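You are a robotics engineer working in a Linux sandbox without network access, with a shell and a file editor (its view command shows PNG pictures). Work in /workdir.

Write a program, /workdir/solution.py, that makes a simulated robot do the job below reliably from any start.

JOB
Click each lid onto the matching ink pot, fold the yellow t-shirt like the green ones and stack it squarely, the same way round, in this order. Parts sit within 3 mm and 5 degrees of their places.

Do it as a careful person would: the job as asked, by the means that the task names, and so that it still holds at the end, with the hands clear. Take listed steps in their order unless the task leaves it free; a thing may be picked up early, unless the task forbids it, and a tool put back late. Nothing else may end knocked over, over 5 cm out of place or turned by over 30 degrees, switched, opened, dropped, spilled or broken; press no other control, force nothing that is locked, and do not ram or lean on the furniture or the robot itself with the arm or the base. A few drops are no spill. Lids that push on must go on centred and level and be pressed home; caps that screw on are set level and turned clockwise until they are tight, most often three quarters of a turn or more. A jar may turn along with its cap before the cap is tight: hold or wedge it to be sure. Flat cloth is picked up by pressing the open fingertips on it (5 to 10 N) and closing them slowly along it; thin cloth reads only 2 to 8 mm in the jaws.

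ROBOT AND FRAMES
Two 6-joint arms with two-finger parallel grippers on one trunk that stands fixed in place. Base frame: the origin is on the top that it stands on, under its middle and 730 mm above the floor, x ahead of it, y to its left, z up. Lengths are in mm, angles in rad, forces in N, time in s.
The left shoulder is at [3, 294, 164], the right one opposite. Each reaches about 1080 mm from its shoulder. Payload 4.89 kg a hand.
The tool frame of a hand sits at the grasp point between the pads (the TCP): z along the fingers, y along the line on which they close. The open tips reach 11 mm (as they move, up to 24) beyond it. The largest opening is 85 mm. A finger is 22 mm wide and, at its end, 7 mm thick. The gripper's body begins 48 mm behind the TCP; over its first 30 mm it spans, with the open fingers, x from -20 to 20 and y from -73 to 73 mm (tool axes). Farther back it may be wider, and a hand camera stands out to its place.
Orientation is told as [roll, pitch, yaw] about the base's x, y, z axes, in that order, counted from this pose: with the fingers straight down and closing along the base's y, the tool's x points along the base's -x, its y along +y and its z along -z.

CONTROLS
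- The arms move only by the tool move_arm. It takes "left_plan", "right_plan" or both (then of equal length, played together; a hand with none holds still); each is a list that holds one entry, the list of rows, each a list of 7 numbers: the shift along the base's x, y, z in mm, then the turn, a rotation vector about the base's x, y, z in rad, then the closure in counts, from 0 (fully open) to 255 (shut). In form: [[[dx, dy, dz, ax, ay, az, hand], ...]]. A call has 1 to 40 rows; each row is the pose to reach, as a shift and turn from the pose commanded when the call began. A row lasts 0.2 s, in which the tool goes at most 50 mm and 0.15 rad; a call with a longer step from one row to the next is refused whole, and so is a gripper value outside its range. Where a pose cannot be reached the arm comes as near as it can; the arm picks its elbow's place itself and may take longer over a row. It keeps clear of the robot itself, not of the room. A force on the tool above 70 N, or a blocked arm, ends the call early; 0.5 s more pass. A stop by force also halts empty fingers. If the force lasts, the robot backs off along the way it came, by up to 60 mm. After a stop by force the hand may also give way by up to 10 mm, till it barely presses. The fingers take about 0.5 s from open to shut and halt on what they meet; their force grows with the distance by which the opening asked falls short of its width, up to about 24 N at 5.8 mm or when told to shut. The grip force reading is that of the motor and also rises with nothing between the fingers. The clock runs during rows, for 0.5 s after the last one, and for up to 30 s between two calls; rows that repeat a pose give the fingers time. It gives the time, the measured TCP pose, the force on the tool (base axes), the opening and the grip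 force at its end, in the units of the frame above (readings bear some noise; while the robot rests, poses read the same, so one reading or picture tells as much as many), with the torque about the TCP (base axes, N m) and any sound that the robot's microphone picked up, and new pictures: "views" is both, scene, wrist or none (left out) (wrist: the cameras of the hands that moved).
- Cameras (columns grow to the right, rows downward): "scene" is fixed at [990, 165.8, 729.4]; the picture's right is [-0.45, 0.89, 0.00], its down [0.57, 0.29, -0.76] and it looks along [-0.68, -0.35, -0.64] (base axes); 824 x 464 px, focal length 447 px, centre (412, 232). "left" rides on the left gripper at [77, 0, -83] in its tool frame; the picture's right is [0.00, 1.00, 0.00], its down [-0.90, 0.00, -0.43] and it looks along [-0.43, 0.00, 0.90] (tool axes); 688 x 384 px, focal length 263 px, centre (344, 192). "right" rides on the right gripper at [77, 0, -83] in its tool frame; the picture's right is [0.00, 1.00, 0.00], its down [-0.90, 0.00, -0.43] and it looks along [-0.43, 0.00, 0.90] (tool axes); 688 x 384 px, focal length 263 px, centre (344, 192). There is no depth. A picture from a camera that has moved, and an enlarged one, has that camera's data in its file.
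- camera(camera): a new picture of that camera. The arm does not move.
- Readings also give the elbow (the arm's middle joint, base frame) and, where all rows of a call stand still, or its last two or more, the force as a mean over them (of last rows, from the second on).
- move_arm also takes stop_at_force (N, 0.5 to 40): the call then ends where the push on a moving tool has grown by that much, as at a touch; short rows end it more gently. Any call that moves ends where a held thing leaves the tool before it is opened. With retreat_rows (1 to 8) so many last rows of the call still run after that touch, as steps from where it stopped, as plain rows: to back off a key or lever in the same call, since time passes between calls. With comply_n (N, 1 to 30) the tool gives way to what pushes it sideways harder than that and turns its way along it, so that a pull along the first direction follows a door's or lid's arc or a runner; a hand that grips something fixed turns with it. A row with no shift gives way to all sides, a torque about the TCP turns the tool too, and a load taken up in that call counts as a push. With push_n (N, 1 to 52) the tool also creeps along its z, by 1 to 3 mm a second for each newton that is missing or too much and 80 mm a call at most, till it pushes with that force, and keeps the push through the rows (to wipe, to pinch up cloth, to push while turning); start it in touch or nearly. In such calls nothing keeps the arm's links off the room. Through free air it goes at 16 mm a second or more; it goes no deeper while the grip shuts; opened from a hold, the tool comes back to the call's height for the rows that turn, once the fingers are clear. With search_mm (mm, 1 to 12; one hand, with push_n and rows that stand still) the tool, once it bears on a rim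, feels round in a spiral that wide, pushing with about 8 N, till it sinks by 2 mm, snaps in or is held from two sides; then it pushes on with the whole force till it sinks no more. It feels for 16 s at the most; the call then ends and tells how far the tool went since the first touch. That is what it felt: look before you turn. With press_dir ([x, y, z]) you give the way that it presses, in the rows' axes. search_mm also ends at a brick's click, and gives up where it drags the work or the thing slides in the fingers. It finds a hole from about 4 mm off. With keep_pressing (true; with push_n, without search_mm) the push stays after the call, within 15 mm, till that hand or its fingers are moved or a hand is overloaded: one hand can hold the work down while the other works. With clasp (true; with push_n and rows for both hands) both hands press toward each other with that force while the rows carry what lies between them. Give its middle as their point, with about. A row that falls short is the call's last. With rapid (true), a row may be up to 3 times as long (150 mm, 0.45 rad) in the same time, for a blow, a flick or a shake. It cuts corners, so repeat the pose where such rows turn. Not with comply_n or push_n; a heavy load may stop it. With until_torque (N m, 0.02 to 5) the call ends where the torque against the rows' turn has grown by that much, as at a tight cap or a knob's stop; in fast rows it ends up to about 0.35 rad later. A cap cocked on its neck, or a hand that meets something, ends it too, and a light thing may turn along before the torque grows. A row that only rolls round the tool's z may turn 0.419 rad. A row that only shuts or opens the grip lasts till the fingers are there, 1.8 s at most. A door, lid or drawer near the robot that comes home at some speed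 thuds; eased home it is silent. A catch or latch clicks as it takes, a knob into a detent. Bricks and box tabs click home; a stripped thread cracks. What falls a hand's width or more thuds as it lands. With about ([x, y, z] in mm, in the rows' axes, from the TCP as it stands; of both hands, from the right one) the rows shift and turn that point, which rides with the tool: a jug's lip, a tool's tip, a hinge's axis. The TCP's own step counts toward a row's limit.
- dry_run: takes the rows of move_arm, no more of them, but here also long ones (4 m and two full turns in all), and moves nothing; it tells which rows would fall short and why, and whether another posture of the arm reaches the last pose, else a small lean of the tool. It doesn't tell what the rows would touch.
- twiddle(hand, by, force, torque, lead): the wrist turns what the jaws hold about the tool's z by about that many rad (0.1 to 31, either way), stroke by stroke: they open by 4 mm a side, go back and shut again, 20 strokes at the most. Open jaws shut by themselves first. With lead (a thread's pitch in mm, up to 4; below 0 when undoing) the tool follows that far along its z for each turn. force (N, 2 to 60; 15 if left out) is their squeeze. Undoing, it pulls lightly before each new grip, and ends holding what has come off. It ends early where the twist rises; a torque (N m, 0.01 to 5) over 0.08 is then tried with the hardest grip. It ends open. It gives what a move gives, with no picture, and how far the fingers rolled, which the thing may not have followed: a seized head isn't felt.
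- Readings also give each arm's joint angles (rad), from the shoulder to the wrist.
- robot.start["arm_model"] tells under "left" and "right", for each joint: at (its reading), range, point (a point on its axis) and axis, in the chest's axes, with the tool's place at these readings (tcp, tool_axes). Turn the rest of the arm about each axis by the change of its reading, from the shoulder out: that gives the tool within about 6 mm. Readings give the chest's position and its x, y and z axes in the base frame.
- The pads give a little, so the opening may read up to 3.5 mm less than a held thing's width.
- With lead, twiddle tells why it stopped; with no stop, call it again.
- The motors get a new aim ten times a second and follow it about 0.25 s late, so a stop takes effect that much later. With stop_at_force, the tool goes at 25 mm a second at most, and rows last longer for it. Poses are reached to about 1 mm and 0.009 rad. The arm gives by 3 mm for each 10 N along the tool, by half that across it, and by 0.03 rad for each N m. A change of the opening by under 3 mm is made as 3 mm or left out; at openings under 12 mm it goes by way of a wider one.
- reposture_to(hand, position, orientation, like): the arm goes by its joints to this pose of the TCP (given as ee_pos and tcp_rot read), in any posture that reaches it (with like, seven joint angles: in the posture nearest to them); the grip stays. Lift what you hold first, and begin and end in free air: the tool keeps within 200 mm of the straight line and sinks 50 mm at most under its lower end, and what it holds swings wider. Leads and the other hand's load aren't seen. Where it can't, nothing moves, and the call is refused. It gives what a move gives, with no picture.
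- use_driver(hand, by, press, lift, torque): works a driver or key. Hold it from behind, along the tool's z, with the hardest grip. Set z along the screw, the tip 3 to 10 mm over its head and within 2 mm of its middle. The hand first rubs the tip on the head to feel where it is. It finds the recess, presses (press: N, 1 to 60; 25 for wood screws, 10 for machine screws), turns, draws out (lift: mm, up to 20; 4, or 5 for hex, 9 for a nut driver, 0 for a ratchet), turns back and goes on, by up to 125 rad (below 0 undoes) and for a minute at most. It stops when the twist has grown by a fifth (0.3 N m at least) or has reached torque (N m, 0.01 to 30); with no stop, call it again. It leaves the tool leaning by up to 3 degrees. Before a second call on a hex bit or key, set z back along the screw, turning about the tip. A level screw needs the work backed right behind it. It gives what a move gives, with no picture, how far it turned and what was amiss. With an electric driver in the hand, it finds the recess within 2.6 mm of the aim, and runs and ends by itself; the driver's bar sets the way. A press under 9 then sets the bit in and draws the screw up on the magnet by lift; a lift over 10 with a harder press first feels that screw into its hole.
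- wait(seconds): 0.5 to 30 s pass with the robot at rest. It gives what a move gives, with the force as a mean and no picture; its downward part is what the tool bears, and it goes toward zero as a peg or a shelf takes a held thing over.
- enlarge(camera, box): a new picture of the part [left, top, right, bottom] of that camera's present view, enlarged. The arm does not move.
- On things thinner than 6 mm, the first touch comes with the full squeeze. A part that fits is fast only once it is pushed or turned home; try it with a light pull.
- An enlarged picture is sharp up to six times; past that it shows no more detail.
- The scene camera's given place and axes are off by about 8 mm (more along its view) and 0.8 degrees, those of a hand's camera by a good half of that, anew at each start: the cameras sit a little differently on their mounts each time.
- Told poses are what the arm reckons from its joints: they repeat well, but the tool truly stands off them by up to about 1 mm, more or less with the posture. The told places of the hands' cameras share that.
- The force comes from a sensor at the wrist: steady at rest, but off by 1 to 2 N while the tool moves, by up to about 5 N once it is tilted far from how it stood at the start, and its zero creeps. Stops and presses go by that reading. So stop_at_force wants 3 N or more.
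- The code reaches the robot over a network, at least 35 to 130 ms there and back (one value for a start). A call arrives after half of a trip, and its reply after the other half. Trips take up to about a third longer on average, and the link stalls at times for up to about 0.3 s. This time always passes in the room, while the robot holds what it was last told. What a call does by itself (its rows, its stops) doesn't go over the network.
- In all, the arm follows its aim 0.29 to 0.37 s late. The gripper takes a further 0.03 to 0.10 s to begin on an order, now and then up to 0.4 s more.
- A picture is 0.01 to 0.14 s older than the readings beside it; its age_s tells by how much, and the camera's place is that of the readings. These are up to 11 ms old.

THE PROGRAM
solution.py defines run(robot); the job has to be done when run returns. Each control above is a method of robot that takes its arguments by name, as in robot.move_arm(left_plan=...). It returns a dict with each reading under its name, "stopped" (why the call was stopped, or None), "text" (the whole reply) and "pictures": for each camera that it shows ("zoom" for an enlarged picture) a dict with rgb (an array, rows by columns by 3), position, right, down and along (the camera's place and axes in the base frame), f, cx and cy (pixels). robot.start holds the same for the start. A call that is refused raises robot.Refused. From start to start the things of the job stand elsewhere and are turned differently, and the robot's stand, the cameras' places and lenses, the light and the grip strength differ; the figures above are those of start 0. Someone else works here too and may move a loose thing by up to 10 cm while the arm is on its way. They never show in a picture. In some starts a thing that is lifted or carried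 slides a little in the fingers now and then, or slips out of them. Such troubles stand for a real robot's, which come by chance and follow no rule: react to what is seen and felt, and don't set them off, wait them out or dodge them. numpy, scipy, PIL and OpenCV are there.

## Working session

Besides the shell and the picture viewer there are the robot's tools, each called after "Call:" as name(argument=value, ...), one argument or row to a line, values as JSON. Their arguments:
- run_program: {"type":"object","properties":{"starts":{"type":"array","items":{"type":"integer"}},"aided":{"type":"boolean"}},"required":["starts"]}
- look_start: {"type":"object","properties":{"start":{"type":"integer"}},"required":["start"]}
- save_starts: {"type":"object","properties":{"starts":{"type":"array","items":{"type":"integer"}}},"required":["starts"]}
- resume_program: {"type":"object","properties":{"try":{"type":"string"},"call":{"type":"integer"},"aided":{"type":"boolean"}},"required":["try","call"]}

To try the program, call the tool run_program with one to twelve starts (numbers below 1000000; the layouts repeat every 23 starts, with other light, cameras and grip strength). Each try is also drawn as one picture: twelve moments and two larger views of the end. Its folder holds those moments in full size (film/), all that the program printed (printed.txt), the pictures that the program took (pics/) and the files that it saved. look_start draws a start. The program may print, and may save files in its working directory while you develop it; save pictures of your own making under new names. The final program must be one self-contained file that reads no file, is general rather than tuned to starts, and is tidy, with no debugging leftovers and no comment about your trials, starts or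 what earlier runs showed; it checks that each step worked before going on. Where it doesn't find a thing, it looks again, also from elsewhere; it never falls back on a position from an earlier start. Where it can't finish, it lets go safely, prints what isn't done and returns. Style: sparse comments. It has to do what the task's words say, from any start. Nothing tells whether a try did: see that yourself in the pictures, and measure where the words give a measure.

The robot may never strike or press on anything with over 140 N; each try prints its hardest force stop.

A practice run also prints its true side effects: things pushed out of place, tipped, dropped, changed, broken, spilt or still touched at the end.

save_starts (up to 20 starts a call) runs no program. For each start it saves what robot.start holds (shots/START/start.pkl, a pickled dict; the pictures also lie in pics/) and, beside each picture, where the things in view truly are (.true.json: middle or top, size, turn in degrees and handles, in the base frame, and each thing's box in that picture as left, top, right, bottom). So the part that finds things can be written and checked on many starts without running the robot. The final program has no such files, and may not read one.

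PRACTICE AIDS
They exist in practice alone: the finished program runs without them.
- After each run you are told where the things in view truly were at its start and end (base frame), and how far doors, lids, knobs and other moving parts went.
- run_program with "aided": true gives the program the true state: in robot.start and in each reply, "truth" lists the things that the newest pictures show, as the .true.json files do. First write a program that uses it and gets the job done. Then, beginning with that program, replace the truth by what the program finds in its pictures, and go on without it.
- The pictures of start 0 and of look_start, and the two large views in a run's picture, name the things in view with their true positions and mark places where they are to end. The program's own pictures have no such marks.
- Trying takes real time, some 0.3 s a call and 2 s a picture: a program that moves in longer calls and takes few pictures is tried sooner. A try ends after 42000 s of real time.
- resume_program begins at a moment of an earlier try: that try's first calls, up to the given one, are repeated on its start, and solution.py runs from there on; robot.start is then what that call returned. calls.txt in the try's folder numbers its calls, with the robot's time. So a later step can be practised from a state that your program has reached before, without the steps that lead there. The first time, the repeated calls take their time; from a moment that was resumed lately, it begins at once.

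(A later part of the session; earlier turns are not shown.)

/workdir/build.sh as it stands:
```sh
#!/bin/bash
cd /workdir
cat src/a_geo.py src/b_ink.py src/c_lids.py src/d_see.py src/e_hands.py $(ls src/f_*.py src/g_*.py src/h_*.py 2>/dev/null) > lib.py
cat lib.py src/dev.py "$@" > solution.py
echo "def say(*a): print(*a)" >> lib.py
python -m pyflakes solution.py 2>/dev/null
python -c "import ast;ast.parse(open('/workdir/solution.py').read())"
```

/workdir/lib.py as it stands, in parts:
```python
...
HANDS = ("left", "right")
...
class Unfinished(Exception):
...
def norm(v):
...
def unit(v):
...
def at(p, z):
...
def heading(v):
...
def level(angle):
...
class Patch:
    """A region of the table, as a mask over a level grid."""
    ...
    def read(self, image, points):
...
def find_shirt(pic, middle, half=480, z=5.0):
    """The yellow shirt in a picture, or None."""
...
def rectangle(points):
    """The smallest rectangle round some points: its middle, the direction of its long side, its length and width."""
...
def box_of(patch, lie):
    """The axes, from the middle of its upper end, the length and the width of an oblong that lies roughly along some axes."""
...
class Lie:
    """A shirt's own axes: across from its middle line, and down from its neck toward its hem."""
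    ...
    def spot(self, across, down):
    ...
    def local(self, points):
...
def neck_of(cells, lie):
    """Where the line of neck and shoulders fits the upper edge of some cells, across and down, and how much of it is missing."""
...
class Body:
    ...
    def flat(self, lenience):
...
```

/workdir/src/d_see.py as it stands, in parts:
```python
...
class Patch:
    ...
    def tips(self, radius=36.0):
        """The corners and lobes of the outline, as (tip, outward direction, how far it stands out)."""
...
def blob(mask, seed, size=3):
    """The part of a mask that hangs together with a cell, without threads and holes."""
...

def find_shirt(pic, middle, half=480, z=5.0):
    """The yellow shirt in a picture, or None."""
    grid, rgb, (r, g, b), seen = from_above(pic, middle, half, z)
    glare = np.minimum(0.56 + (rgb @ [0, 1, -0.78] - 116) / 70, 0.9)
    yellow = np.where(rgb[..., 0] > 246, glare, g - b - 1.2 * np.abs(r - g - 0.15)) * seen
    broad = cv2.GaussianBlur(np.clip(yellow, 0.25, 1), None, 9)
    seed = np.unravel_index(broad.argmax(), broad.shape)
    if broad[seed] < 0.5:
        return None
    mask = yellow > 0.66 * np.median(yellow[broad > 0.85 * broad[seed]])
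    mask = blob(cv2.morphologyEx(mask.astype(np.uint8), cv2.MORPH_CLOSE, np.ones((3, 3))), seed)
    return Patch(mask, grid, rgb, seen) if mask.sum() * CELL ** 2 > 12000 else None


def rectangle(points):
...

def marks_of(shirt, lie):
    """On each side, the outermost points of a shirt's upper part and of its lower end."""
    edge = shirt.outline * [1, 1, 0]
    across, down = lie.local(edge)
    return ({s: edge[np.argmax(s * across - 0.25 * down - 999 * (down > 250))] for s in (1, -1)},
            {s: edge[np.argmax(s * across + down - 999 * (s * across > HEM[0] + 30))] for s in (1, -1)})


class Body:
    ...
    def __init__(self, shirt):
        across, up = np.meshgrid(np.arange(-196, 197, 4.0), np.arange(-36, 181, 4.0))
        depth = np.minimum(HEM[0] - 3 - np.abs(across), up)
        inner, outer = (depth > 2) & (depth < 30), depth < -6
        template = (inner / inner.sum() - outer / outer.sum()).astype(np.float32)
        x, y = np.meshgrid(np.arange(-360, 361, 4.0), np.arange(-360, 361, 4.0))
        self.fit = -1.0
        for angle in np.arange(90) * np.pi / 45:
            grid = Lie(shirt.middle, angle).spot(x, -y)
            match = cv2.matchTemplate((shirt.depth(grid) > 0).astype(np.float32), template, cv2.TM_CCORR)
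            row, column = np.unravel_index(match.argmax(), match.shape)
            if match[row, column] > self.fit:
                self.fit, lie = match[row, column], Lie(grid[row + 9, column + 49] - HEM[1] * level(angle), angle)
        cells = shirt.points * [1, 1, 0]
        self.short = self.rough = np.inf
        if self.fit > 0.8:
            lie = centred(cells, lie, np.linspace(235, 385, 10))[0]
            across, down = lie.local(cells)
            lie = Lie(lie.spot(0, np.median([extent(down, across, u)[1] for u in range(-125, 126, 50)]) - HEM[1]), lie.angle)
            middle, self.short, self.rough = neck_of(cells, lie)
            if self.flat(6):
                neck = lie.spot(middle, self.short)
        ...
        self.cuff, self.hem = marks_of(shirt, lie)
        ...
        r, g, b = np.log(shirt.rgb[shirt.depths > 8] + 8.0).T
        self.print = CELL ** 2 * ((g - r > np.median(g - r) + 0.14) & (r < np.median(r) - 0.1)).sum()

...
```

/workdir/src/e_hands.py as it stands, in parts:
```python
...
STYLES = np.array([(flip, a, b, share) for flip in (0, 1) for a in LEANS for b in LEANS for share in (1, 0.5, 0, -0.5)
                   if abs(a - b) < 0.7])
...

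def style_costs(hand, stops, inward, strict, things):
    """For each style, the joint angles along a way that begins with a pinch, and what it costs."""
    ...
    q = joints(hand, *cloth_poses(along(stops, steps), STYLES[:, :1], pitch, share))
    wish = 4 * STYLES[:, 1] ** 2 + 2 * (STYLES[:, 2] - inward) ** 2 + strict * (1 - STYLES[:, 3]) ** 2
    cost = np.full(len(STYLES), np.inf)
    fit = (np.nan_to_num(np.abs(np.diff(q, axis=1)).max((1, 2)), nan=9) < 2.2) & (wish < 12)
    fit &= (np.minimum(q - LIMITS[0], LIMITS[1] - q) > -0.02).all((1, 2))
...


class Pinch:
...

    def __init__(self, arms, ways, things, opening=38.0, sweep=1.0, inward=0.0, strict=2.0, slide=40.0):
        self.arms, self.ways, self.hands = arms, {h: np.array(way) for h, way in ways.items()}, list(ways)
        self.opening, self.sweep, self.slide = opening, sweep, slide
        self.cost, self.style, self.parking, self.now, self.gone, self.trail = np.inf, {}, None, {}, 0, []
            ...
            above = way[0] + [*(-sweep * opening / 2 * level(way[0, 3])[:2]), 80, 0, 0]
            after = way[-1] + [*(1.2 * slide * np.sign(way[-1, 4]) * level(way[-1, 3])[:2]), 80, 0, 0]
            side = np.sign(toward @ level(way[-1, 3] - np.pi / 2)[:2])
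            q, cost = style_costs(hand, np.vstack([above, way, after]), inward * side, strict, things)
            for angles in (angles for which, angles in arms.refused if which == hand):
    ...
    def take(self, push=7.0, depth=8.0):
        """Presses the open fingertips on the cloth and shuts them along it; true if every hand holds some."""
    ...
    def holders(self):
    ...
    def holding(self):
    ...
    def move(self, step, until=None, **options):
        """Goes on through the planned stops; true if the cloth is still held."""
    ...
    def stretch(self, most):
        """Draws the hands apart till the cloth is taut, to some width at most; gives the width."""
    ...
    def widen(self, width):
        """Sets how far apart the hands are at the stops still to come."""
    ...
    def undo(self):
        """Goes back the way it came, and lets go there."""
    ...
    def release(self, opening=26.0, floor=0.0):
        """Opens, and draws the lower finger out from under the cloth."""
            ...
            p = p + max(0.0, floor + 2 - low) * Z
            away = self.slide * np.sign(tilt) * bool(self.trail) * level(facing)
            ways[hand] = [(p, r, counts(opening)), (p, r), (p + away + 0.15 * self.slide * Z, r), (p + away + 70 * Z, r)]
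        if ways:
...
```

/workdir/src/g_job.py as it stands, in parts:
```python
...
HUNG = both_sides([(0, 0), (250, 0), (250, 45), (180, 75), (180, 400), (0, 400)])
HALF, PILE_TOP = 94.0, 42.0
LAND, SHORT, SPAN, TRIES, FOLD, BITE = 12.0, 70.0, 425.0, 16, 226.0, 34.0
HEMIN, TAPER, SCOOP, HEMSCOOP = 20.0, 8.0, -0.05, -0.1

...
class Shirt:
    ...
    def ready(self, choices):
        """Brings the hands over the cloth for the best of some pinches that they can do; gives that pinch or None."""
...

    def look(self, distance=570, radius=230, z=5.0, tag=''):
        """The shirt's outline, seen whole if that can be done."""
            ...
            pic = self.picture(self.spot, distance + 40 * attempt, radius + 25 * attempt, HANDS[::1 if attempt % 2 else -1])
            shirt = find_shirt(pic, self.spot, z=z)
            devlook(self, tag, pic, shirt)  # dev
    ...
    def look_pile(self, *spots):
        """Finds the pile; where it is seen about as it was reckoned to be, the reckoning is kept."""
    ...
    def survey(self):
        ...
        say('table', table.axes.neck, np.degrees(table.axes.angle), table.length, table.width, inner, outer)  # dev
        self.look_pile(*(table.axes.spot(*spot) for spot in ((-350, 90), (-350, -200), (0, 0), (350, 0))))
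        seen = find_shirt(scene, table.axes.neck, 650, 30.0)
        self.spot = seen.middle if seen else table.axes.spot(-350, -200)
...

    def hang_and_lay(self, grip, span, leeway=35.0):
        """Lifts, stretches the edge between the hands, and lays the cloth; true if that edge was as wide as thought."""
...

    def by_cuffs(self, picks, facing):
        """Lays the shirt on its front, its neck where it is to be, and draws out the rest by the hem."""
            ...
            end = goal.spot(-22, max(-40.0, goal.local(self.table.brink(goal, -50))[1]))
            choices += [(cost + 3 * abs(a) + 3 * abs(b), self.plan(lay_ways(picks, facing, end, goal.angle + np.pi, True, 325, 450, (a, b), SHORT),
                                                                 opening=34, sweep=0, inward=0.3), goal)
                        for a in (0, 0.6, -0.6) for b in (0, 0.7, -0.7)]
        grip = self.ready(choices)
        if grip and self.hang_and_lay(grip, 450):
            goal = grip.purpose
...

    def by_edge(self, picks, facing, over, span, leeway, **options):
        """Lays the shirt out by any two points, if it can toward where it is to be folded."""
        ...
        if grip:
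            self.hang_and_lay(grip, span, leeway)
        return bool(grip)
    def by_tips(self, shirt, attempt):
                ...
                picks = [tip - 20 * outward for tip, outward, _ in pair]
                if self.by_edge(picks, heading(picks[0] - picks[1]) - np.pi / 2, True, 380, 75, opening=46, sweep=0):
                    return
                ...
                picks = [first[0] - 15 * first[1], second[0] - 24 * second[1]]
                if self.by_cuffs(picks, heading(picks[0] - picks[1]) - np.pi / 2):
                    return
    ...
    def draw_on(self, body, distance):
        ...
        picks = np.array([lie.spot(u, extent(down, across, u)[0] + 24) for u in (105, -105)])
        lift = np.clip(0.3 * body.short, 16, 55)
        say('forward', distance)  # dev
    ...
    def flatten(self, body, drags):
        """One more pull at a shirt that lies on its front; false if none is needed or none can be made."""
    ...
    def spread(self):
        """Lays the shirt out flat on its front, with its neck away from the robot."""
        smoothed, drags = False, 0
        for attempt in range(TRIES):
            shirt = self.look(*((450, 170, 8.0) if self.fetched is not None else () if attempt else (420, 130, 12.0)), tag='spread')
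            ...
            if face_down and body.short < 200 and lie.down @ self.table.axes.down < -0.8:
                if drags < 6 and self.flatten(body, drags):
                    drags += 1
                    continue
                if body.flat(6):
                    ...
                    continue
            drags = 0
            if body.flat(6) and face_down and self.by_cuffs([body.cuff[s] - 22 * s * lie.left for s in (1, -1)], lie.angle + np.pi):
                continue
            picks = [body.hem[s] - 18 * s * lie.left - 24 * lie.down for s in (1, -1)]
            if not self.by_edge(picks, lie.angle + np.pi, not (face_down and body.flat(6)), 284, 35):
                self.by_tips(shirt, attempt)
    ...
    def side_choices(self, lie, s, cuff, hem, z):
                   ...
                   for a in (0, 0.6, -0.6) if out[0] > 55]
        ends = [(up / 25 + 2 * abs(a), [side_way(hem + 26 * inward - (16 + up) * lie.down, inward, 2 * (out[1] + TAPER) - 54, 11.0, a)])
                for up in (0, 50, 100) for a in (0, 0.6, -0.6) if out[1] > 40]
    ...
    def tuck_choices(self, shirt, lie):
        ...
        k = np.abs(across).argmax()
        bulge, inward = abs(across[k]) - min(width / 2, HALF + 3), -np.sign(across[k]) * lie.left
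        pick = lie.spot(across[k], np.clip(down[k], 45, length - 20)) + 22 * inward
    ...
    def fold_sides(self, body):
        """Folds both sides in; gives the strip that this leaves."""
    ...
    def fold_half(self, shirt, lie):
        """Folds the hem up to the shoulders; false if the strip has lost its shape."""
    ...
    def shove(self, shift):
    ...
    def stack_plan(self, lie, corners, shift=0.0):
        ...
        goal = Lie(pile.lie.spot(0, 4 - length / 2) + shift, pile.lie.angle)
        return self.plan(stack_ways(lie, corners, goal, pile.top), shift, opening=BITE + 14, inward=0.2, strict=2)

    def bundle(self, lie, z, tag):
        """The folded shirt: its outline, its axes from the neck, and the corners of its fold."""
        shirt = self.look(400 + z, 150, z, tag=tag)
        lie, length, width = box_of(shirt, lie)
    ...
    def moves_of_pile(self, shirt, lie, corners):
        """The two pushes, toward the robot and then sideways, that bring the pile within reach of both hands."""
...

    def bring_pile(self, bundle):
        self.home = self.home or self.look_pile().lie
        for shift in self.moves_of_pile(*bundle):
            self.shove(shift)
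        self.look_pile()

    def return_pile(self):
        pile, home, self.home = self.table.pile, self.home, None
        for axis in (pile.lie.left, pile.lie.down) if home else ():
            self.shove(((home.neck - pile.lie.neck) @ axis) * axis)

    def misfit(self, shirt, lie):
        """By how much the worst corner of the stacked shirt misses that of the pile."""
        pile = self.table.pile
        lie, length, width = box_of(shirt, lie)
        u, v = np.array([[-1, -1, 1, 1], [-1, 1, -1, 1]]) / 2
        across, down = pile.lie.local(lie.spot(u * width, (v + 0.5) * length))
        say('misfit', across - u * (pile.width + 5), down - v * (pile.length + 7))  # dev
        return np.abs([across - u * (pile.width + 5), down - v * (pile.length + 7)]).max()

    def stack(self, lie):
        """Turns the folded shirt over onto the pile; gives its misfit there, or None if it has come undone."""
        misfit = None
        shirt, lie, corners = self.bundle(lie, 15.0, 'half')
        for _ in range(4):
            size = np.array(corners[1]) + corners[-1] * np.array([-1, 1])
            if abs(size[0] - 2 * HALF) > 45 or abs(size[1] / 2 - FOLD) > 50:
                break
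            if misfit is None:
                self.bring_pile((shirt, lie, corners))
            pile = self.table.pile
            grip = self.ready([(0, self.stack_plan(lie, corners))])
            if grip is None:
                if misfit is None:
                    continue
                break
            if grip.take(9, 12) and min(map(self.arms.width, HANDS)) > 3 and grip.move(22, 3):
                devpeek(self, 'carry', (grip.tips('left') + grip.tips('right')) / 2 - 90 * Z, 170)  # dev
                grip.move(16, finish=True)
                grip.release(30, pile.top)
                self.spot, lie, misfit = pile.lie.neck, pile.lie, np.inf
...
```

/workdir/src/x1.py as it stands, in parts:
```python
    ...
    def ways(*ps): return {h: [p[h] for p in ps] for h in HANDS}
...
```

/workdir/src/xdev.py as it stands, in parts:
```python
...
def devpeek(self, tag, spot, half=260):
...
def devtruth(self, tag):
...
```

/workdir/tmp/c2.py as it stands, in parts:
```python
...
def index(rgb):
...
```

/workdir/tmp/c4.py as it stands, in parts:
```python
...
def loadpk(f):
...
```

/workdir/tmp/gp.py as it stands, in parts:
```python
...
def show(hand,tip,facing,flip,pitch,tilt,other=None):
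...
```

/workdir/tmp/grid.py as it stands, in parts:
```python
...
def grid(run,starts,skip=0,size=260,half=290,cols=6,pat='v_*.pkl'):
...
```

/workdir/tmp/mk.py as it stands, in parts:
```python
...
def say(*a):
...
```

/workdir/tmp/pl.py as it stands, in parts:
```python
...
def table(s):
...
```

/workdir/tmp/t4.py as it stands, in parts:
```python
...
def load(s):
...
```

View /workdir/tmp/a.png

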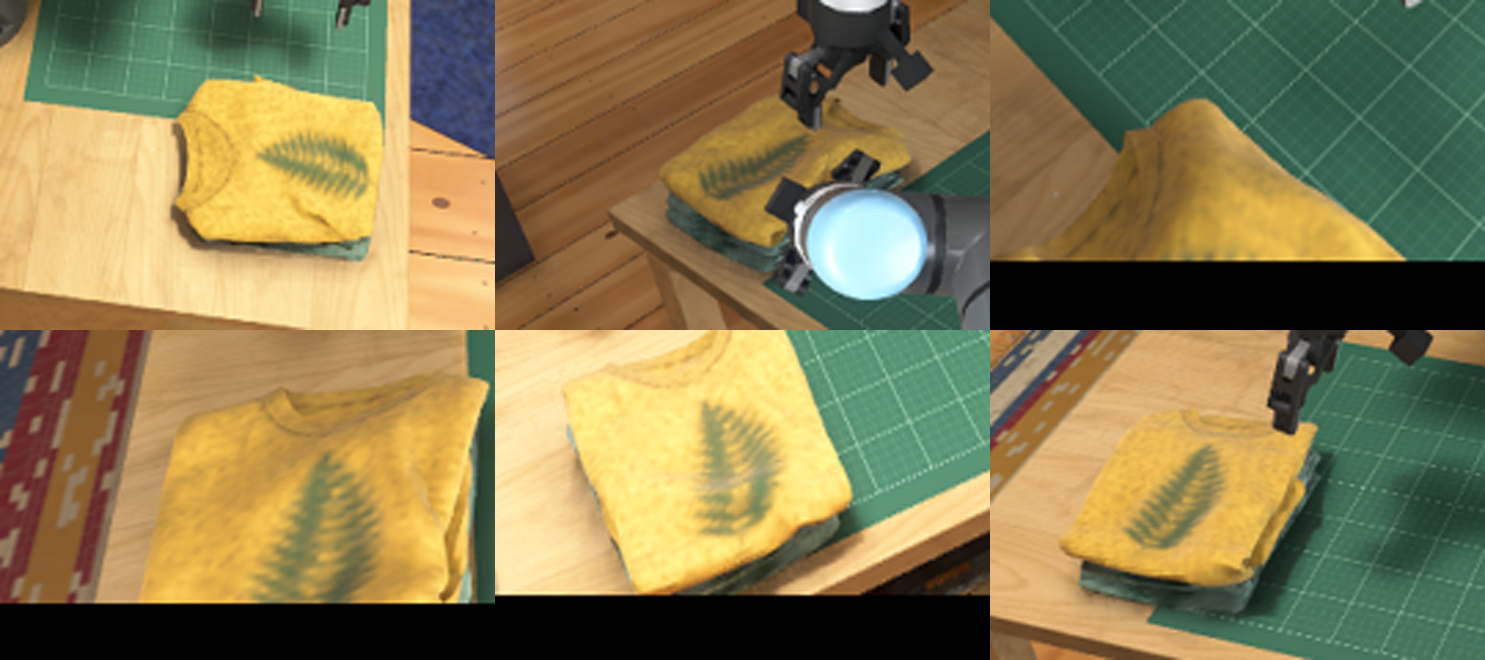

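```bash
cd /workdir/tmp && cat > pr.py <<'E'
from grid import *
for f in sorted(glob.glob('../runs/03[67]_start*/v_*end.pkl')):
    pic,t=loadpk(f); P=find_shirt(pic,t['centre'],z=57.)
    neck=np.array(t['neck']); pk=sorted(glob.glob(f[:f.rfind('/')]+'/p_*.pkl'))[-1]
    g=pickle.load(open(pk,'rb'))[1]; ang=np.radians(max(g,key=lambda x:x['centre'][2])['yaw']-90)
    lie,L,W=box_of(P,Lie(neck,ang))
    r,g,b=np.moveaxis(np.log(P.rgb+8.0),-1,0); inn=P.depths>8
    m=inn&(g-r>np.median((g-r)[inn])+0.14)&(r<np.median(r[inn])-0.1)
    m=ndimage.binary_opening(m,np.ones((2,2)))
    a,d=lie.local(P.grid[m]*[1,1,0]); d0=np.percentile(d,0.5)
    rows=[a[(d>=d0+u)&(d<d0+v)].mean() for u,v in ((-9,12),(12,40),(40,70),(70,100))]
    na,nd=lie.local(neck)
    print(f[8:20],'true %.0f %.0f'%(na,nd),'tip %.0f'%(d0-nd),np.round(np.array(rows)-na),'neck_of',np.round(neck_of(P.points*[1,1,0],lie)),'ang %.1f'%np.degrees(lie.angle-ang), 'fill %.2f'%(P.area/np.prod(rectangle(P.outline)[2:])), np.round(rectangle(P.outline)[2:]))
E
python pr.py
```

```text
036_start25/ true 13 11 tip 78 [-5. -4. -3. -6.] neck_of [18.  4.  9.] ang -2.5 fill 0.90 [237. 201.]
037_start101 true 3 5 tip 116 [ 3. -1. 24. 20.] neck_of [10.  2.  9.] ang -2.8 fill 0.91 [226. 194.]
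037_start102 true -20 10 tip 87 [10. 13. 17. 15.] neck_of [-18.  10.  11.] ang -2.0 fill 0.85 [228. 224.]Traceback (most recent call last):
  File "/workdir/tmp/pr.py", line 10, in <module>
    a,d=lie.local(P.grid[m]*[1,1,0]); d0=np.percentile(d,0.5)
                                         ~~~~~~~~~~~~~^^^^^^^
    return _quantile_unchecked(
        a, q, axis, out, overwrite_input, method, keepdims, weights)
    return _ureduce(a,
                    func=_quantile_ureduce_func,
    ...<5 lines>...
                    overwrite_input=overwrite_input,
                    method=method)
    r = func(a, **kwargs)
    result = _quantile(arr,
                       quantiles=q,
    ...<2 lines>...
                       out=out,
                       weights=wgt)
    slices_having_nans = np.isnan(arr[-1, ...])
                                  ~~~^^^^^^^^^
IndexError: index -1 is out of bounds for axis 0 with size 0
```

```bash
cd /workdir/tmp && cat > pr.py <<'E'
from grid import *
ims=[]
for f in sorted(glob.glob('../runs/03[67]_start*/v_*end.pkl')):
    pic,t=loadpk(f); P=find_shirt(pic,t['centre'],z=57.)
    neck=np.array(t['neck']); pk=sorted(glob.glob(f[:f.rfind('/')]+'/p_*.pkl'))[-1]
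    g=pickle.load(open(pk,'rb'))[1]; ang=np.radians(max(g,key=lambda x:x['centre'][2])['yaw']-90)
    m0=P.mask
    mask=ndimage.binary_fill_holes(cv2.morphologyEx(P.mask.astype(np.uint8),cv2.MORPH_CLOSE,cv2.getStructuringElement(cv2.MORPH_ELLIPSE,(41,41))))
    P=Patch(mask,P.grid,P.rgb,mask|True)
    lie,L,W=box_of(P,Lie(neck,ang))
    r,g,b=np.moveaxis(np.log(P.rgb+8.0),-1,0); inn=P.depths>8
    m=inn&(g-r>np.median((g-r)[inn])+0.14)&(r<np.median(r[inn])-0.1)
    m=ndimage.binary_opening(m,np.ones((2,2)))
    a,d=lie.local(P.grid[m]*[1,1,0]); d0=np.percentile(d,0.5)
    rows=[a[(d>=d0+u)&(d<d0+v)].mean() for u,v in ((-9,12),(12,40),(40,70),(70,100))]
    na,nd=lie.local(neck)
    print(f[8:20],'true %.0f %.0f'%(na,nd),'tip %.0f'%(d0-nd),np.round(np.array(rows)-na),'neck_of',np.round(neck_of(P.points*[1,1,0],lie)),'ang %.1f'%np.degrees(lie.angle-ang), 'fill %.2f'%(P.area/np.prod(rectangle(P.outline)[2:])), np.round(rectangle(P.outline)[2:]),round(L),round(W))
    im=np.dstack([m0,mask,m]).astype(np.uint8)[160:320,160:320][::-1,::-1]*255; ims.append(im)
cv2.imwrite('a.png',np.vstack([np.hstack(ims[:7]),np.hstack(ims[7:14])]))
E
python pr.py
```

```text
036_start25/ true 13 11 tip 78 [-5. -4. -3. -6.] neck_of [18.  4.  8.] ang -2.5 fill 0.91 [237. 201.] 236 194
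037_start101 true 3 5 tip 116 [ 3. -2. 23. 19.] neck_of [10.  1. 10.] ang -2.6 fill 0.91 [226. 194.] 224 185
037_start102 true -20 10 tip 87 [10. 13. 17. 15.] neck_of [-18.  10.  11.] ang -2.0 fill 0.85 [228. 224.] 226 214
037_start102 true -6 11 tip 90 [4. 4. 6. 6.] neck_of [0. 1. 8.] ang 0.1 fill 0.93 [220. 204.] 214 202
037_start103 true 6 5 tip 79 [-4. -3. -2. -4.] neck_of [-18.   4.  23.] ang 1.4 fill 0.89 [241. 197.] 234 188
037_start110 true 8 4 tip 87 [-2. -3.  2.  4.] neck_of [6. 2. 8.] ang -6.1 fill 0.91 [223. 196.] 223 184
037_start112 true 24 10 tip 92 [-1. -1. -2. -3.] neck_of [ 8. 14. 12.] ang 1.0 fill 0.86 [236. 208.] 238 195
037_start92/ true -7 9 tip 87 [3. 2. 6. 7.] neck_of [-18.   5.  10.] ang 0.5 fill 0.86 [232. 200.] 231 190
037_start93/ true 1 3 tip 82 [ 1.  1.  2. -2.] neck_of [-18.  -3.  14.] ang 1.9 fill 0.91 [235. 193.] 229 189
037_start94/ true 2 7 tip 87 [ 9.  9. 11. 13.] neck_of [ 2.  3. 17.] ang -4.5 fill 0.93 [226. 182.] 221 180
037_start95/ true 5 6 tip 83 [2. 3. 5. 0.] neck_of [ 2.  4. 11.] ang -5.2 fill 0.91 [226. 192.] 221 184
037_start96/ true -19 14 tip 92 [ 9. 13. 16. 15.] neck_of [-18.  11.  30.] ang 0.0 fill 0.88 [228. 210.] 228 200
037_start98/ true -16 10 tip 89 [ 7. 12. 14. 11.] neck_of [-22.   5.  10.] ang -2.7 fill 0.91 [228. 194.] 225 189
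037_start99/ true 5 9 tip 84 [ -6.  -5.  -5. -10.] neck_of [2. 2. 6.] ang 2.6 fill 0.90 [234. 184.] 226 180
```

View /workdir/tmp/a.png

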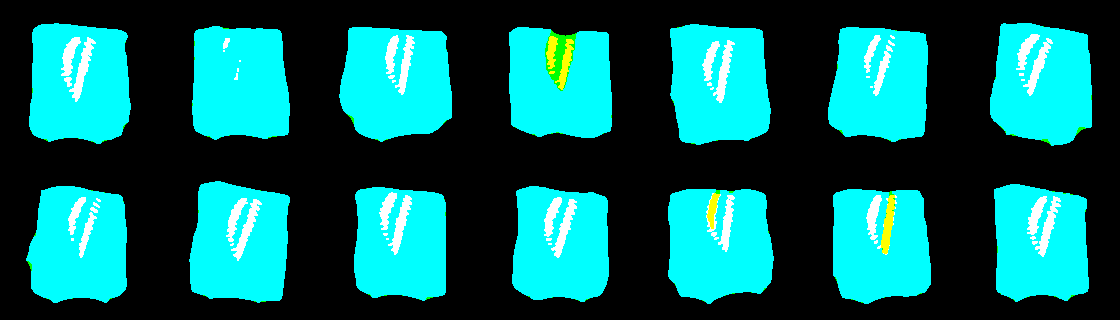

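```bash
cd /workdir/tmp && cat > pr.py <<'E'
from grid import *
def collar_of(shirt, lie):
    light = np.log(shirt.rgb[..., 1] + 8.0)
    seam = np.clip(ndimage.grey_closing(light, 4) - light, 0, 0.15) * (shirt.depths > 5)
    across, down = np.meshgrid(np.arange(-70, 71, 2.0), np.arange(-20, 51, 2.0))
    bow = np.linspace(-1.15, 1.15, 40)
    def f(R): return shirt.read(seam, lie.spot(across[..., None] + R * np.sin(bow), down[..., None] + R * np.cos(bow)))
    match = np.sqrt(f(RR)).mean(-1) - np.sqrt(f(RR+7)).mean(-1)
    return across.flat[match.argmax()], down.flat[match.argmax()], match.max()
for f in sorted(glob.glob('../runs/03[67]_start*/v_*end.pkl'))+sorted(glob.glob('../runs/037_start9*/v_*half.pkl')):
    pic,t=loadpk(f); P=find_shirt(pic,t['centre'],z=57. if 'end' in f else 15.)
    neck=np.array(t['neck'])
    mask=ndimage.binary_fill_holes(cv2.morphologyEx(P.mask.astype(np.uint8),cv2.MORPH_CLOSE,cv2.getStructuringElement(cv2.MORPH_ELLIPSE,(41,41))))
    P=Patch(mask,P.grid,P.rgb,mask|True)
    lie,L,W=box_of(P,Lie(neck,heading(P.middle-neck)))
    na,nd=lie.local(neck); o=[]
    for RR in (48,53,58,63):
        a,d,m=collar_of(P,lie); o.append('%4.0f %4.0f %.2f'%(a-na,d-nd,m))
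    print(f[8:20],f[-8:-4],'true %3.0f %2.0f |'%(na,nd),' |'.join(o))
E
python pr.py; cat > pr2.py <<'E'
from grid import *
out=[]
for f in sorted(glob.glob('../runs/03[37]_start*/v_*.pkl')):
    pic,t=loadpk(f)
    if not t or not ('end' in f and '037' in f or t['lies_open']>0.8): continue
    P=find_shirt(pic,t['centre'],z=57. if 'end' in f else 5.)
    mask=ndimage.binary_fill_holes(cv2.morphologyEx(P.mask.astype(np.uint8),cv2.MORPH_CLOSE,cv2.getStructuringElement(cv2.MORPH_ELLIPSE,(41,41)))) if 'end' in f else P.mask
    r,g,b=np.log(P.rgb[ndimage.binary_erosion(mask,iterations=4)]+8.).T
    out.append('%s%s:'%(f.split('start')[1].split('/')[0],'e'*('end' in f))+'/'.join('%d'%(4*((g-r>np.median(g-r)+u)&(r<np.median(r)-v)).sum()) for u,v in ((.14,.1),(.09,.15),(.07,.2))))
print(' '.join(o for o in out if not o.endswith(':0/0/0')),len(out))
E
python pr2.py
```

```text
036_start25/ 2end true  13 11 |    1   -1 0.13 |  -1   -7 0.16 |  -1  -13 0.19 |  -1  -19 0.17
037_start101 8end true   3  5 |    7    7 0.24 |   7    1 0.24 |   7   -5 0.22 |   7  -11 0.17
037_start102 7end true -20 10 |   -0    6 0.22 |  -0    0 0.24 |  -0   -6 0.25 |  -2  -12 0.20
037_start102 9end true  -6 11 |    2    5 0.19 |   2   -1 0.24 |   2   -7 0.25 |   2  -13 0.23
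037_start103 5end true   6  5 |   10   -9 0.16 |  -4   -7 0.19 |  -2  -13 0.22 |  -2  -19 0.24
037_start110 8end true   8  4 |    0  -16 0.21 |  -4   -2 0.23 |  -4   -8 0.23 |  -4  -14 0.20
037_start112 2end true  24 10 |    8    6 0.21 |   8   -0 0.22 |   8   -4 0.22 |  10  -10 0.20
037_start92/ 8end true  -7  9 |   -1    5 0.18 |  -3   -1 0.20 |  -3   -7 0.23 |  -3  -13 0.23
037_start93/ 4end true   1  3 |    1    1 0.20 |   1   -5 0.22 |   1  -11 0.21 |  -3  -15 0.16
037_start94/ 6end true   2  7 |    4    3 0.24 |   4   -3 0.24 |   4   -9 0.22 |   4  -15 0.19
037_start95/ 6end true   5  6 |   -5   -0 0.20 |  -5   -6 0.23 |  -3  -12 0.21 |  -5  -16 0.17
037_start96/ 7end true -19 14 |   -5   10 0.20 |  -5    4 0.22 |  -5   -2 0.21 |  -7   -6 0.17
037_start98/ 6end true -16 10 |   -0    4 0.23 |  -0   -2 0.24 |  -0   -8 0.22 |  -4  -12 0.17
037_start99/ 5end true   5 10 |   -9    4 0.21 |  -7    0 0.21 |  -9   -6 0.18 |   1   -8 0.16
037_start92/ half true   9 17 |  -47    7 0.10 | -47    1 0.09 | -51   -3 0.09 | -53   -9 0.08
037_start93/ half true   7 12 |   33   -6 0.13 |  29  -10 0.12 |  29  -16 0.11 |  13  -22 0.10
037_start94/ half true   0 10 |  -36   32 0.09 | -36   26 0.08 |  18  -30 0.06 |  -4   14 0.08
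037_start95/ half true  -6 14 |  -36  -16 0.11 | -36  -22 0.11 |   8  -32 0.09 | -46  -30 0.09
037_start96/ half true   9 19 |  -57   13 0.12 | -55    7 0.11 | -53    1 0.10 | -47   -1 0.09
037_start98/ half true   9 12 |  -77  -12 0.08 | -79  -16 0.07 |  13    8 0.07 |  13    2 0.06
037_start99/ half true   2 17 |  -42   -1 0.15 | -44   -5 0.13 | -46  -11 0.12 | -46  -17 0.10
8:3836/5728/5944 101:496/1532/2076 101e:424/1168/1584 102e:3240/4984/5596 102e:2516/3848/4472 103e:3476/5288/5636 110:4/0/4 110e:2624/4216/4340 112:3668/5636/6236 112e:3464/5180/5736 92e:2700/4356/4920 93e:3568/5184/5452 94e:3452/5164/5836 95e:3536/5048/5684 96e:3240/4752/4944 98e:3592/5076/5232 99e:3632/3764/3428 62
```

```bash
cd /workdir && python - <<'E'
import re
def sub(f,a,b,n=1):
    s=open('src/'+f).read(); assert s.count(a)>=1,(f,a); assert n==0 or s.count(a)==n,(f,a,s.count(a)); open('src/'+f,'w').write(s.replace(a,b))
# seeing
sub('d_see.py','''def find_shirt(pic, middle, half=480, z=5.0):
    """The yellow shirt in a picture, or None."""''','''def find_shirt(pic, middle, half=480, z=5.0, folded=False):
    """The yellow shirt in a picture, or None; when it is folded, its print may reach its edge."""''')
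sub('d_see.py','''np.ones((3, 3))), seed)
    return Patch''','''np.ones((3, 3))), seed)
    if folded:
        mask = blob(cv2.morphologyEx(mask.astype(np.uint8), cv2.MORPH_CLOSE, cv2.getStructuringElement(cv2.MORPH_ELLIPSE, (41, 41))), seed)
    return Patch''')
sub('d_see.py','((g - r > np.median(g - r) + 0.14) & (r < np.median(r) - 0.1))','((g - r > np.median(g - r) + 0.07) & (r < np.median(r) - 0.2))')
sub('d_see.py','''def marks_of(shirt, lie):''','''def collar_of(shirt, lie):
    """Where the bowed seam of the collar's front has its middle, near the start of some axes; None if it does not show."""
    light = np.log(shirt.rgb[..., 1] + 8.0)
    seam = np.sqrt(np.clip(ndimage.grey_closing(light, 4) - light, 0, 0.15)) * (shirt.depths > 5)
    middles = lie.spot(*np.mgrid[-70:71:2.0, -20:51:2.0].reshape(2, -1))
    bow = np.array([level(lie.angle + a) for a in np.linspace(-1.15, 1.15, 40)])
    match = (shirt.read(seam, middles[:, None] + 54 * bow) - shirt.read(seam, middles[:, None] + 61 * bow)).mean(1)
    say('collar', match.max())  # dev
    return middles[match.argmax()] if match.max() > 0.11 else None


def marks_of(shirt, lie):''')
# hands
sub('e_hands.py','def style_costs(hand, stops, inward, strict, things):','def style_costs(hand, stops, inward, strict, stiff, things):')
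sub('e_hands.py','''strict * (1 - STYLES[:, 3]) ** 2
''','''strict * (1 - STYLES[:, 3]) ** 2
    wish += stiff * (STYLES[:, 2] - STYLES[:, 1]) ** 2
''')
sub('e_hands.py','inward=0.0, strict=2.0, slide=40.0):','inward=0.0, strict=2.0, stiff=0.0):')
sub('e_hands.py','self.opening, self.sweep, self.slide = opening, sweep, slide','self.opening, self.sweep = opening, sweep')
sub('e_hands.py','1.2 * slide * np.sign','48 * np.sign')
sub('e_hands.py','inward * side, strict, things)','inward * side, strict, stiff, things)')
sub('e_hands.py','away = self.slide * np.sign','away = 40 * np.sign')
sub('e_hands.py','0.15 * self.slide * Z','6 * Z')
# job
sub('g_job.py',"def look(self, distance=570, radius=230, z=5.0, tag=''):","def look(self, distance=570, radius=230, z=5.0, folded=False, tag=''):")
sub('g_job.py',"find_shirt(pic, self.spot, z=z)","find_shirt(pic, self.spot, z=z, folded=folded)")
sub('g_job.py',"self.look(400 + z, 150, z, tag=tag)","self.look(400 + z, 150, z, True, tag=tag)")
s=open('src/g_job.py').read()
a=s.index('    def hang_and_lay'); b=s.index('    def by_cuffs')
s=s[:a]+'''    def hang_and_lay(self, grip, most):
        """Lifts, draws the edge between the hands taut, and lays the cloth; true if both hands kept hold of it."""
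        if not (grip.take() and grip.move(40, 3) and (width := grip.stretch(most)) and grip.holding()):
            if grip.trail and grip.holders():
                self.fetched = at(grip.ways[grip.holders()[0]][0], 0)
            say('note', 'LOST')  # dev
            grip.undo()
            return False
        say('span', width, most)  # dev
        devpeek(self, 'hang', (grip.tips("left") + grip.tips("right")) / 2 - 200 * Z)  # dev
        grip.widen(width - (2 if width > most - 2 else 8))
        grip.move(18, 6, finish=True)
        laid = grip.move(20, finish=True)
        self.held = [at(grip.tips(h), 0) for h in HANDS]
        self.spot = at(np.mean([way[[4, -1], :2] for way in grip.ways.values()], (0, 1)), 0)
        grip.release()
        return laid

'''+s[b:]
open('src/g_job.py','w').write(s)
sub('g_job.py','True, 325, 450, (a, b), SHORT)','True, 325, WINGS, (a, b), SHORT)')
sub('g_job.py','opening=34, sweep=0, inward=0.3), goal)','opening=34, sweep=0, inward=0.3, strict=5.0), goal)')
sub('g_job.py','self.hang_and_lay(grip, 450):','self.hang_and_lay(grip, WINGS) and norm(self.held[0] - self.held[1]) > WINGS - 25:')
sub('g_job.py','self.hang_and_lay(grip, span, leeway)','self.hang_and_lay(grip, most)')
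sub('g_job.py','def by_edge(self, picks, facing, over, span, leeway, **options):','def by_edge(self, picks, facing, over, span, most, **options):')
sub('g_job.py','True, 380, 75, opening=46','True, 380, 490, opening=46')
sub('g_job.py','284, 35):','284, 350):')
sub('g_job.py','HALF, PILE_TOP = 94.0, 42.0','HALF, PILE_TOP, WINGS = 94.0, 42.0, 447.0')
sub('g_job.py','lift = np.clip(0.3 * body.short, 16, 55)','lift = np.clip(0.6 * body.short, 16, 110)')
sub('g_job.py','2 * (out[1] + TAPER) - 54','2 * (out[1] + TAPER * (up == 0)) - 54')
sub('g_job.py','min(width / 2, HALF + 3)','np.clip(width / 2, HALF - 6, HALF + 3)')
sub('g_job.py','''        smoothed, drags = False, 0
''','''        smoothed, shorts = False, []
''')
sub('g_job.py','''                if drags < 6 and self.flatten(body, drags):
                    drags += 1
                    continue''','''                stuck = len(shorts) > 5 or len(shorts) > 1 and body.short > max(shorts[-2] - 12, 40)
                if not stuck and self.flatten(body, len(shorts)):
                    shorts.append(body.short)
                    continue''')
sub('g_job.py','''            drags = 0
            if body''','''            shorts = []
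            if body''')
sub('g_job.py','opening=BITE + 14, inward=0.2, strict=2)','opening=BITE + 14, inward=0.2, stiff=STIFF)')
sub('g_job.py','HEMIN, TAPER, SCOOP, HEMSCOOP = 20.0, 8.0, -0.05, -0.1','HEMIN, TAPER, SCOOP, HEMSCOOP, STIFF, NEAT = 17.0, 6.0, -0.03, -0.12, 12.0, 17.0')
sub('g_job.py','''        self.look_pile(*(table''','''        self.home = self.look_pile(*(table''')
sub('g_job.py','''(0, 0), (350, 0))))
''','''(0, 0), (350, 0)))).lie.neck
''')
s=open('src/g_job.py').read()
a=s.index('    def bring_pile')
s=s[:a]+'''    def bring_pile(self, bundle):
        for shift in self.moves_of_pile(*bundle):
            self.shove(shift)
        self.look_pile()

    def return_pile(self, covered):
        for _ in range(3):
            pile = self.table.pile
            if norm(self.home - pile.lie.neck) < 20:
                return
            for axis in (pile.lie.left, pile.lie.down):
                self.shove(((self.home - pile.lie.neck) @ axis) * axis)
            if covered:
                self.spot = pile.lie.neck
                pile.lie = Lie(self.bundle(pile.lie, pile.top, 'home')[0].middle, pile.lie.angle)
            else:
                self.look_pile()

    def misfit(self, shirt, lie):
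        """How far the stacked shirt is from neat: by its corners, its size, what sticks out and its collar."""
        pile = self.table.pile
        size = np.array([pile.width + 6, pile.length + 10])
        lie, length, width = box_of(shirt, lie)
        collar = collar_of(shirt, lie)
        if collar is None:
            return np.inf
        u, v = np.array([[-1, -1, 1, 1], [-1, 1, -1, 1]]) / 2
        corners = pile.lie.local(lie.spot(u * width, (v + 0.5) * length)) - size[:, None] * [u, v]
        sizes = np.ptp(pile.lie.local(shirt.outline), axis=1) - size
        out = np.abs(lie.local(shirt.outline)[0]).max() - width / 2
        say('misfit', *corners, sizes, round(out), round(pile.lie.local(collar)[0]), round(lie.local(collar)[0]))  # dev
        return np.abs([*corners.flat, *(0.85 * sizes), 1.6 * out, 0.8 * pile.lie.local(collar)[0], 0.8 * lie.local(collar)[0]]).max()

    def stack(self, lie):
        """Turns the folded shirt over onto the pile, and lays it again till it is neat; gives its misfit, if it got there."""
        misfit = None
        shirt, lie, corners = self.bundle(lie, 0.0, 'half')
        drift = self.look_pile().lie.neck - self.home
        self.home = self.home + max(0.0, norm(drift) - 30) * unit(drift)
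        for attempt in range(4):
            size = np.array(corners[1]) + corners[-1] * np.array([-1, 1])
            if abs(size[0] - 2 * HALF) > 45 or abs(size[1] / 2 - FOLD) > 50:
                break
            if misfit is None:
                self.bring_pile((shirt, lie, corners))
            pile = self.table.pile
            grip = self.ready([(0, self.stack_plan(lie, corners))])
            if grip is None:
                continue
            if grip.take(9, 12) and min(map(self.arms.width, HANDS)) > 3 and grip.move(22, 3):
                devpeek(self, 'carry', (grip.tips('left') + grip.tips('right')) / 2 - 90 * Z, 170)  # dev
                grip.move(16, finish=True)
                grip.release(30, pile.top)
                self.spot, lie, misfit = pile.lie.neck, pile.lie, np.inf
            else:
                grip.undo()
            shirt, lie, corners = self.bundle(lie, pile.top * (misfit is not None), 'half' if misfit is None else 'end')
            if misfit is not None:
                devtruth(self, 'laid')  # dev
                misfit = self.misfit(shirt, lie)
                say('note', 'M%.0f' % misfit)  # dev
                if misfit < NEAT + 3 * attempt and (attempt or not RELAY):
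                    break
        return misfit

    def put_away(self):
        self.survey()
        for _ in range(3):
            body, misfit = self.spread(), None
            if self.fold_half(self.fold_sides(body), body.lie):
                try:
                    misfit = self.stack(body.lie)
                finally:
                    self.return_pile(misfit is not None)
            if misfit is not None and misfit < 28 or RELAY:
                return
        raise Unfinished("the shirt does not lie neatly folded on the pile")
'''
s=s.replace("shirt = self.look(400 + z, 150, z, True, tag=tag)","shirt = self.look(415 + floor, 150, 15 + floor, True, tag=tag)").replace("def bundle(self, lie, z, tag):","def bundle(self, lie, floor, tag):")
open('src/g_job.py','w').write(s)
open('src/x12.py','w').write('\nRELAY, TRIES = True, 7\n')
E
./build.sh src/xdev.py src/x12.py; cat tmp/mk.py | head -120
```

```text
from pl import *
import lib, time
from types import SimpleNamespace as NS
np.set_printoptions(precision=0,suppress=True,linewidth=200)
T0=time.time(); 
lib.odd=lambda r:''
lib.HOME=True
for k in 'devpeek devtruth devpile'.split(): setattr(lib,k,lambda *a:0)
lib.devpair=lambda s,p,a:p
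def say(*a):
    if a[0]=='ready': print('%.1f'%a[1],end=' ',flush=True)
    elif a[0]=='span': print('span',round(a[1]),end=' ')
    elif a[0]=='draw': print('draw',round(a[1]),end=' ')
    elif a[0]=='moves': print(a[0],*[np.round(x,1) if np.ndim(x)==0 else np.array(x)[:,:2].ravel() for x in a[1:] if x is not None],end=' ')
    elif a[0]=='goals': print(' '.join('%s@%s/%d'%x for x in a[1][:4]))
lib.say=say
Mock.dry_run=lambda s,**k:{'text':''}
def patch(poly):
    grid=plan_grid(poly.mean(0),(400,400),CELL,0); m=np.zeros(grid.shape[:2],np.uint8)
    cv2.fillPoly(m,[np.round((poly[:,:2]-grid[0,0,:2])/CELL)[:,::-1].astype(np.int32)],1)
    return Patch(m>0,grid,np.full(m.shape+(3,),200,np.uint8),m>-1)
def sym(lie,pts): pts=np.array(pts,float); pts=np.vstack([pts,pts[::-1]*[-1,1]]); return lie.spot(*pts.T)
def setup(s):
    l=L[s]; A=Arms(Mock(s)); c,a=l['strip']; S=Shirt(A,[c+52*k*level(a) for k in range(-2,3)])
    p=lib.Pile.__new__(lib.Pile); p.lie=Lie(*l['pile']); p.width,p.length,p.top,p.cut=179,215,42.,0
    S.table=T=Table(l['mat'],S.pots); T.width,T.length=440,550; T.front=250; T.pile=p
    S.look_pile=lambda *a:p
    return A,S,T
if __name__=='__main__':
  for s in eval(sys.argv[1]):
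    A,S,T=setup(s); ax=T.axes; t0=time.time()
    print('==',s,ax.neck[:2],end=' ')
    try:
        S.choose_goals(); print('  t%.0f'%(time.time()-t0),end=' ')
        oc=np.array(L[s]['oc']); heap=at(L[s]['heap'],0)
        e=unit(at(oc[3]-oc[2],0)); tip=heap+100*e
        print('fetch',end=' '); S.fetch(NS(middle=heap),tip,e); goal=S.fetched
        b=goal+300*unit(heap-120*e-goal); picks=[goal,b]
        def lookT(*a,**k):
            end=np.mean(S.held,0); ang=heading(S.held[0]-S.held[1])+np.pi/2; B=-30
            S.Tl=Lie(end-B*level(ang),ang); print('T',S.Tl.neck[:2],end=' ')
            return patch(sym(S.Tl,[(0,0), (235, B), (235, B+45), (160, B+75), (160, 250), (0, 250)]))
        S.look=lookT
        print('cuffs',end=' '); S.by_cuffs(picks,heading(goal-b)-np.pi/2)
        hem=(A.pos('left')+A.pos('right'))/2-25*S.Tl.down
        lie=Lie(hem-435*S.Tl.down,S.Tl.angle); print('lie',lie.neck[:2],np.degrees(wrap(lie.angle-ax.angle)).round(),end=' ')
        NK=[*NECK[:4],*SHAPE[1:]]; body=Body(patch(sym(lie,NK)))
        if S.flatten(body,0): lie=Lie((A.pos('left')+A.pos('right'))/2+(45-45)*lie.down+20*lie.down,lie.angle); print('->',lie.neck[:2],end=' ')
        body=Body(patch(sym(lie,NK))); strip=sym(lie,[(0,4),(44,-8),(96,15),(96,435)])
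        half=np.vstack([sym(lie,[(0,4),*SHAPE])[:7],strip[4:]]); bd=[(0,4),(44,-8),(96,15),(96,222)]
        seq=[half,strip,sym(lie,bd)]; off=[25,0]
        S.look=lambda *a,**k: patch(seq.pop(0) if seq else sym(Lie(T.pile.lie.spot(off.pop(0),-107),T.pile.lie.angle),bd))
        print('sides',end=' '); sh=S.fold_sides(body); print('half',end=' '); S.fold_half(sh,lie); print('mis',S.stack(lie),end=' '); S.return_pile()
    except Exception as e: print('FAIL',repr(e)[:80],end=' ')
    print('t%.0f sim%.0f'%(time.time()-t0,A.last['time_s']))
```

```bash
cd /workdir && python - <<'E'
def sub(f,a,b,n=1):
    s=open(f).read(); assert s.count(a)>=1,(f,a); assert n==0 or s.count(a)==n,(f,a,s.count(a)); open(f,'w').write(s.replace(a,b))
f='src/g_job.py'
sub(f,'def by_cuffs(self, picks, facing):','def by_cuffs(self, picks, facing, span):')
sub(f,'True, 325, WINGS, (a, b), SHORT)','True, 325, span, (a, b), SHORT)')
sub(f,'self.hang_and_lay(grip, WINGS) and norm(self.held[0] - self.held[1]) > WINGS - 25:','self.hang_and_lay(grip, span) and norm(self.held[0] - self.held[1]) > span - 35:')
sub(f,'if self.by_cuffs(picks, heading(picks[0] - picks[1]) - np.pi / 2):','if self.by_cuffs(picks, heading(picks[0] - picks[1]) - np.pi / 2, WINGS):')
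sub(f,'for s in (1, -1)], lie.angle + np.pi):','for s in (1, -1)], lie.angle + np.pi, WINGS + 25):')
f='tmp/mk.py'
sub(f,"lib.HOME=True","lib.RELAY=True; lib.collar_of=lambda s,l:l.neck")
sub(f,"S.return_pile()","S.return_pile(False)")
sub(f,"S.look_pile=lambda *a:p","S.look_pile=lambda *a:p; S.home=p.lie.neck")
sub(f,"    elif a[0]=='span'","    elif a[0]=='pinch' and ST[0]: print([a[1][h][0][1:].tolist() for h in HANDS],end=' ')\n    elif a[0]=='span'")
sub(f,"def say(*a):","ST=[0]\ndef say(*a):\n    ST[0]=a[0]=='moves' or ST[0] and a[0]!='goals'")
E
./build.sh src/xdev.py src/x12.py; cd tmp; (timeout 570 python mk.py "[0,2,4,5,6,9]" > m1.txt 2>&1 &) ; timeout 570 python mk.py "[1,3,15,16,18,20]" > m2.txt 2>&1; sleep 5; cat m1.txt m2.txt | cut -c1-420
```

```text
== 0 [ 354. -270.] 16.7@[ 561. -237.]/166 18.0@[ 554. -279.]/159 19.0@[ 566. -214.]/173 65.6@[ 587. -190.]/180
  t83 fetch 9.0 cuffs FAIL TypeError("Shirt.by_cuffs() missing 1 required positional argument: 'span'") t83 sim13
== 2 [ 512. -250.] 5.8@[ 723. -191.]/173 5.9@[ 719. -214.]/166 6.0@[ 724. -188.]/180 7.2@[ 722. -164.]/187
  t22 fetch 0.8 cuffs FAIL TypeError("Shirt.by_cuffs() missing 1 required positional argument: 'span'") t22 sim12
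== 4 [ 570. -252.] 5.2@[ 753. -202.]/180 6.3@[ 772. -216.]/173 6.5@[ 757. -229.]/166 6.5@[ 722. -216.]/173
  t15 fetch 0.2 cuffs FAIL TypeError("Shirt.by_cuffs() missing 1 required positional argument: 'span'") t15 sim12
== 5 [ 439. -128.] 5.3@[590.  51.]/180 7.6@[598.  26.]/173 8.5@[598.   7.]/166 9.5@[616.  -7.]/159
  t24 fetch 0.1 cuffs FAIL TypeError("Shirt.by_cuffs() missing 1 required positional argument: 'span'") t24 sim12
== 6 [ 586. -279.] 5.7@[ 769. -219.]/180 6.6@[ 768. -223.]/173 7.2@[ 763. -246.]/166 7.2@[ 748. -195.]/187
  t15 fetch 0.2 cuffs FAIL TypeError("Shirt.by_cuffs() missing 1 required positional argument: 'span'") t15 sim12
== 9 [ 579. -267.] 6.3@[ 782. -217.]/180 7.1@[ 776. -234.]/166 7.1@[ 741. -241.]/173 7.4@[ 726. -244.]/166
  t19 fetch 0.2 cuffs FAIL TypeError("Shirt.by_cuffs() missing 1 required positional argument: 'span'") t19 sim13
== 1 [ 464. -280.] 10.1@[ 687. -210.]/180 10.4@[ 676. -224.]/173 10.7@[ 671. -247.]/166 12.9@[ 664. -289.]/159
  t46 fetch 1.2 cuffs FAIL TypeError("Shirt.by_cuffs() missing 1 required positional argument: 'span'") t46 sim13
== 3 [ 375. -238.] 16.5@[ 562. -237.]/166 18.7@[ 575. -280.]/159 27.3@[ 525. -279.]/159 63.8@[ 599. -171.]/180
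  t74 fetch 2.4 cuffs FAIL TypeError("Shirt.by_cuffs() missing 1 required positional argument: 'span'") t74 sim13
== 15 [396. -68.] 5.8@[519. 108.]/187 5.8@[530.  99.]/180 8.8@[539.  89.]/173 10.8@[563.  49.]/159
  t47 fetch 0.2 cuffs FAIL TypeError("Shirt.by_cuffs() missing 1 required positional argument: 'span'") t47 sim13
== 16 [453. -65.] 2.6@[573. 116.]/180 3.3@[562. 124.]/187 4.0@[589.  99.]/173 5.2@[602.  79.]/166
  t29 fetch 0.1 cuffs FAIL TypeError("Shirt.by_cuffs() missing 1 required positional argument: 'span'") t29 sim12
== 18 [ 574. -262.] 5.4@[ 767. -202.]/180 6.0@[ 766. -206.]/173 6.1@[ 756. -178.]/187 6.4@[ 716. -206.]/173
  t15 fetch 0.2 cuffs FAIL TypeError("Shirt.by_cuffs() missing 1 required positional argument: 'span'") t15 sim12
== 20 [ 412. -266.] 13.6@[ 624. -210.]/173 14.5@[ 559. -233.]/166 14.8@[ 609. -233.]/166 14.9@[ 635. -196.]/180
  t62 fetch 7.2 cuffs FAIL TypeError("Shirt.by_cuffs() missing 1 required positional argument: 'span'") t62 sim13
```

```bash
cd /workdir/tmp; sed -i 's/heading(goal-b)-np.pi\/2)/heading(goal-b)-np.pi\/2,447)/' mk.py; (timeout 570 python mk.py "[2,4,5,6,9]" > m1.txt 2>&1 &) ; timeout 570 python mk.py "[1,3,15,16]" > m2.txt 2>&1; sleep 5; cat m1.txt m2.txt | grep -v "^==" | cut -c1-420
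```

```text
  t29 fetch 0.8 cuffs 7.2 span 398 FAIL AttributeError("'Shirt' object has no attribute 'Tl'") t30 sim34
  t21 fetch 0.2 cuffs 7.9 span 398 FAIL AttributeError("'Shirt' object has no attribute 'Tl'") t21 sim34
  t32 fetch 0.1 cuffs 6.2 span 398 FAIL AttributeError("'Shirt' object has no attribute 'Tl'") t33 sim38
  t16 fetch 0.2 cuffs 8.6 span 398 FAIL AttributeError("'Shirt' object has no attribute 'Tl'") t17 sim34
  t18 fetch 0.2 cuffs 9.5 span 398 FAIL AttributeError("'Shirt' object has no attribute 'Tl'") t19 sim35
  t53 fetch 1.2 cuffs 10.4 span 398 FAIL AttributeError("'Shirt' object has no attribute 'Tl'") t53 sim34
  t99 fetch 2.4 cuffs 17.1 span 398 FAIL AttributeError("'Shirt' object has no attribute 'Tl'") t99 sim35
  t44 fetch 0.2 cuffs 7.0 span 398 FAIL AttributeError("'Shirt' object has no attribute 'Tl'") t47 sim37
  t30 fetch 0.1 cuffs 4.4 span 398 FAIL AttributeError("'Shirt' object has no attribute 'Tl'") t31 sim35
```

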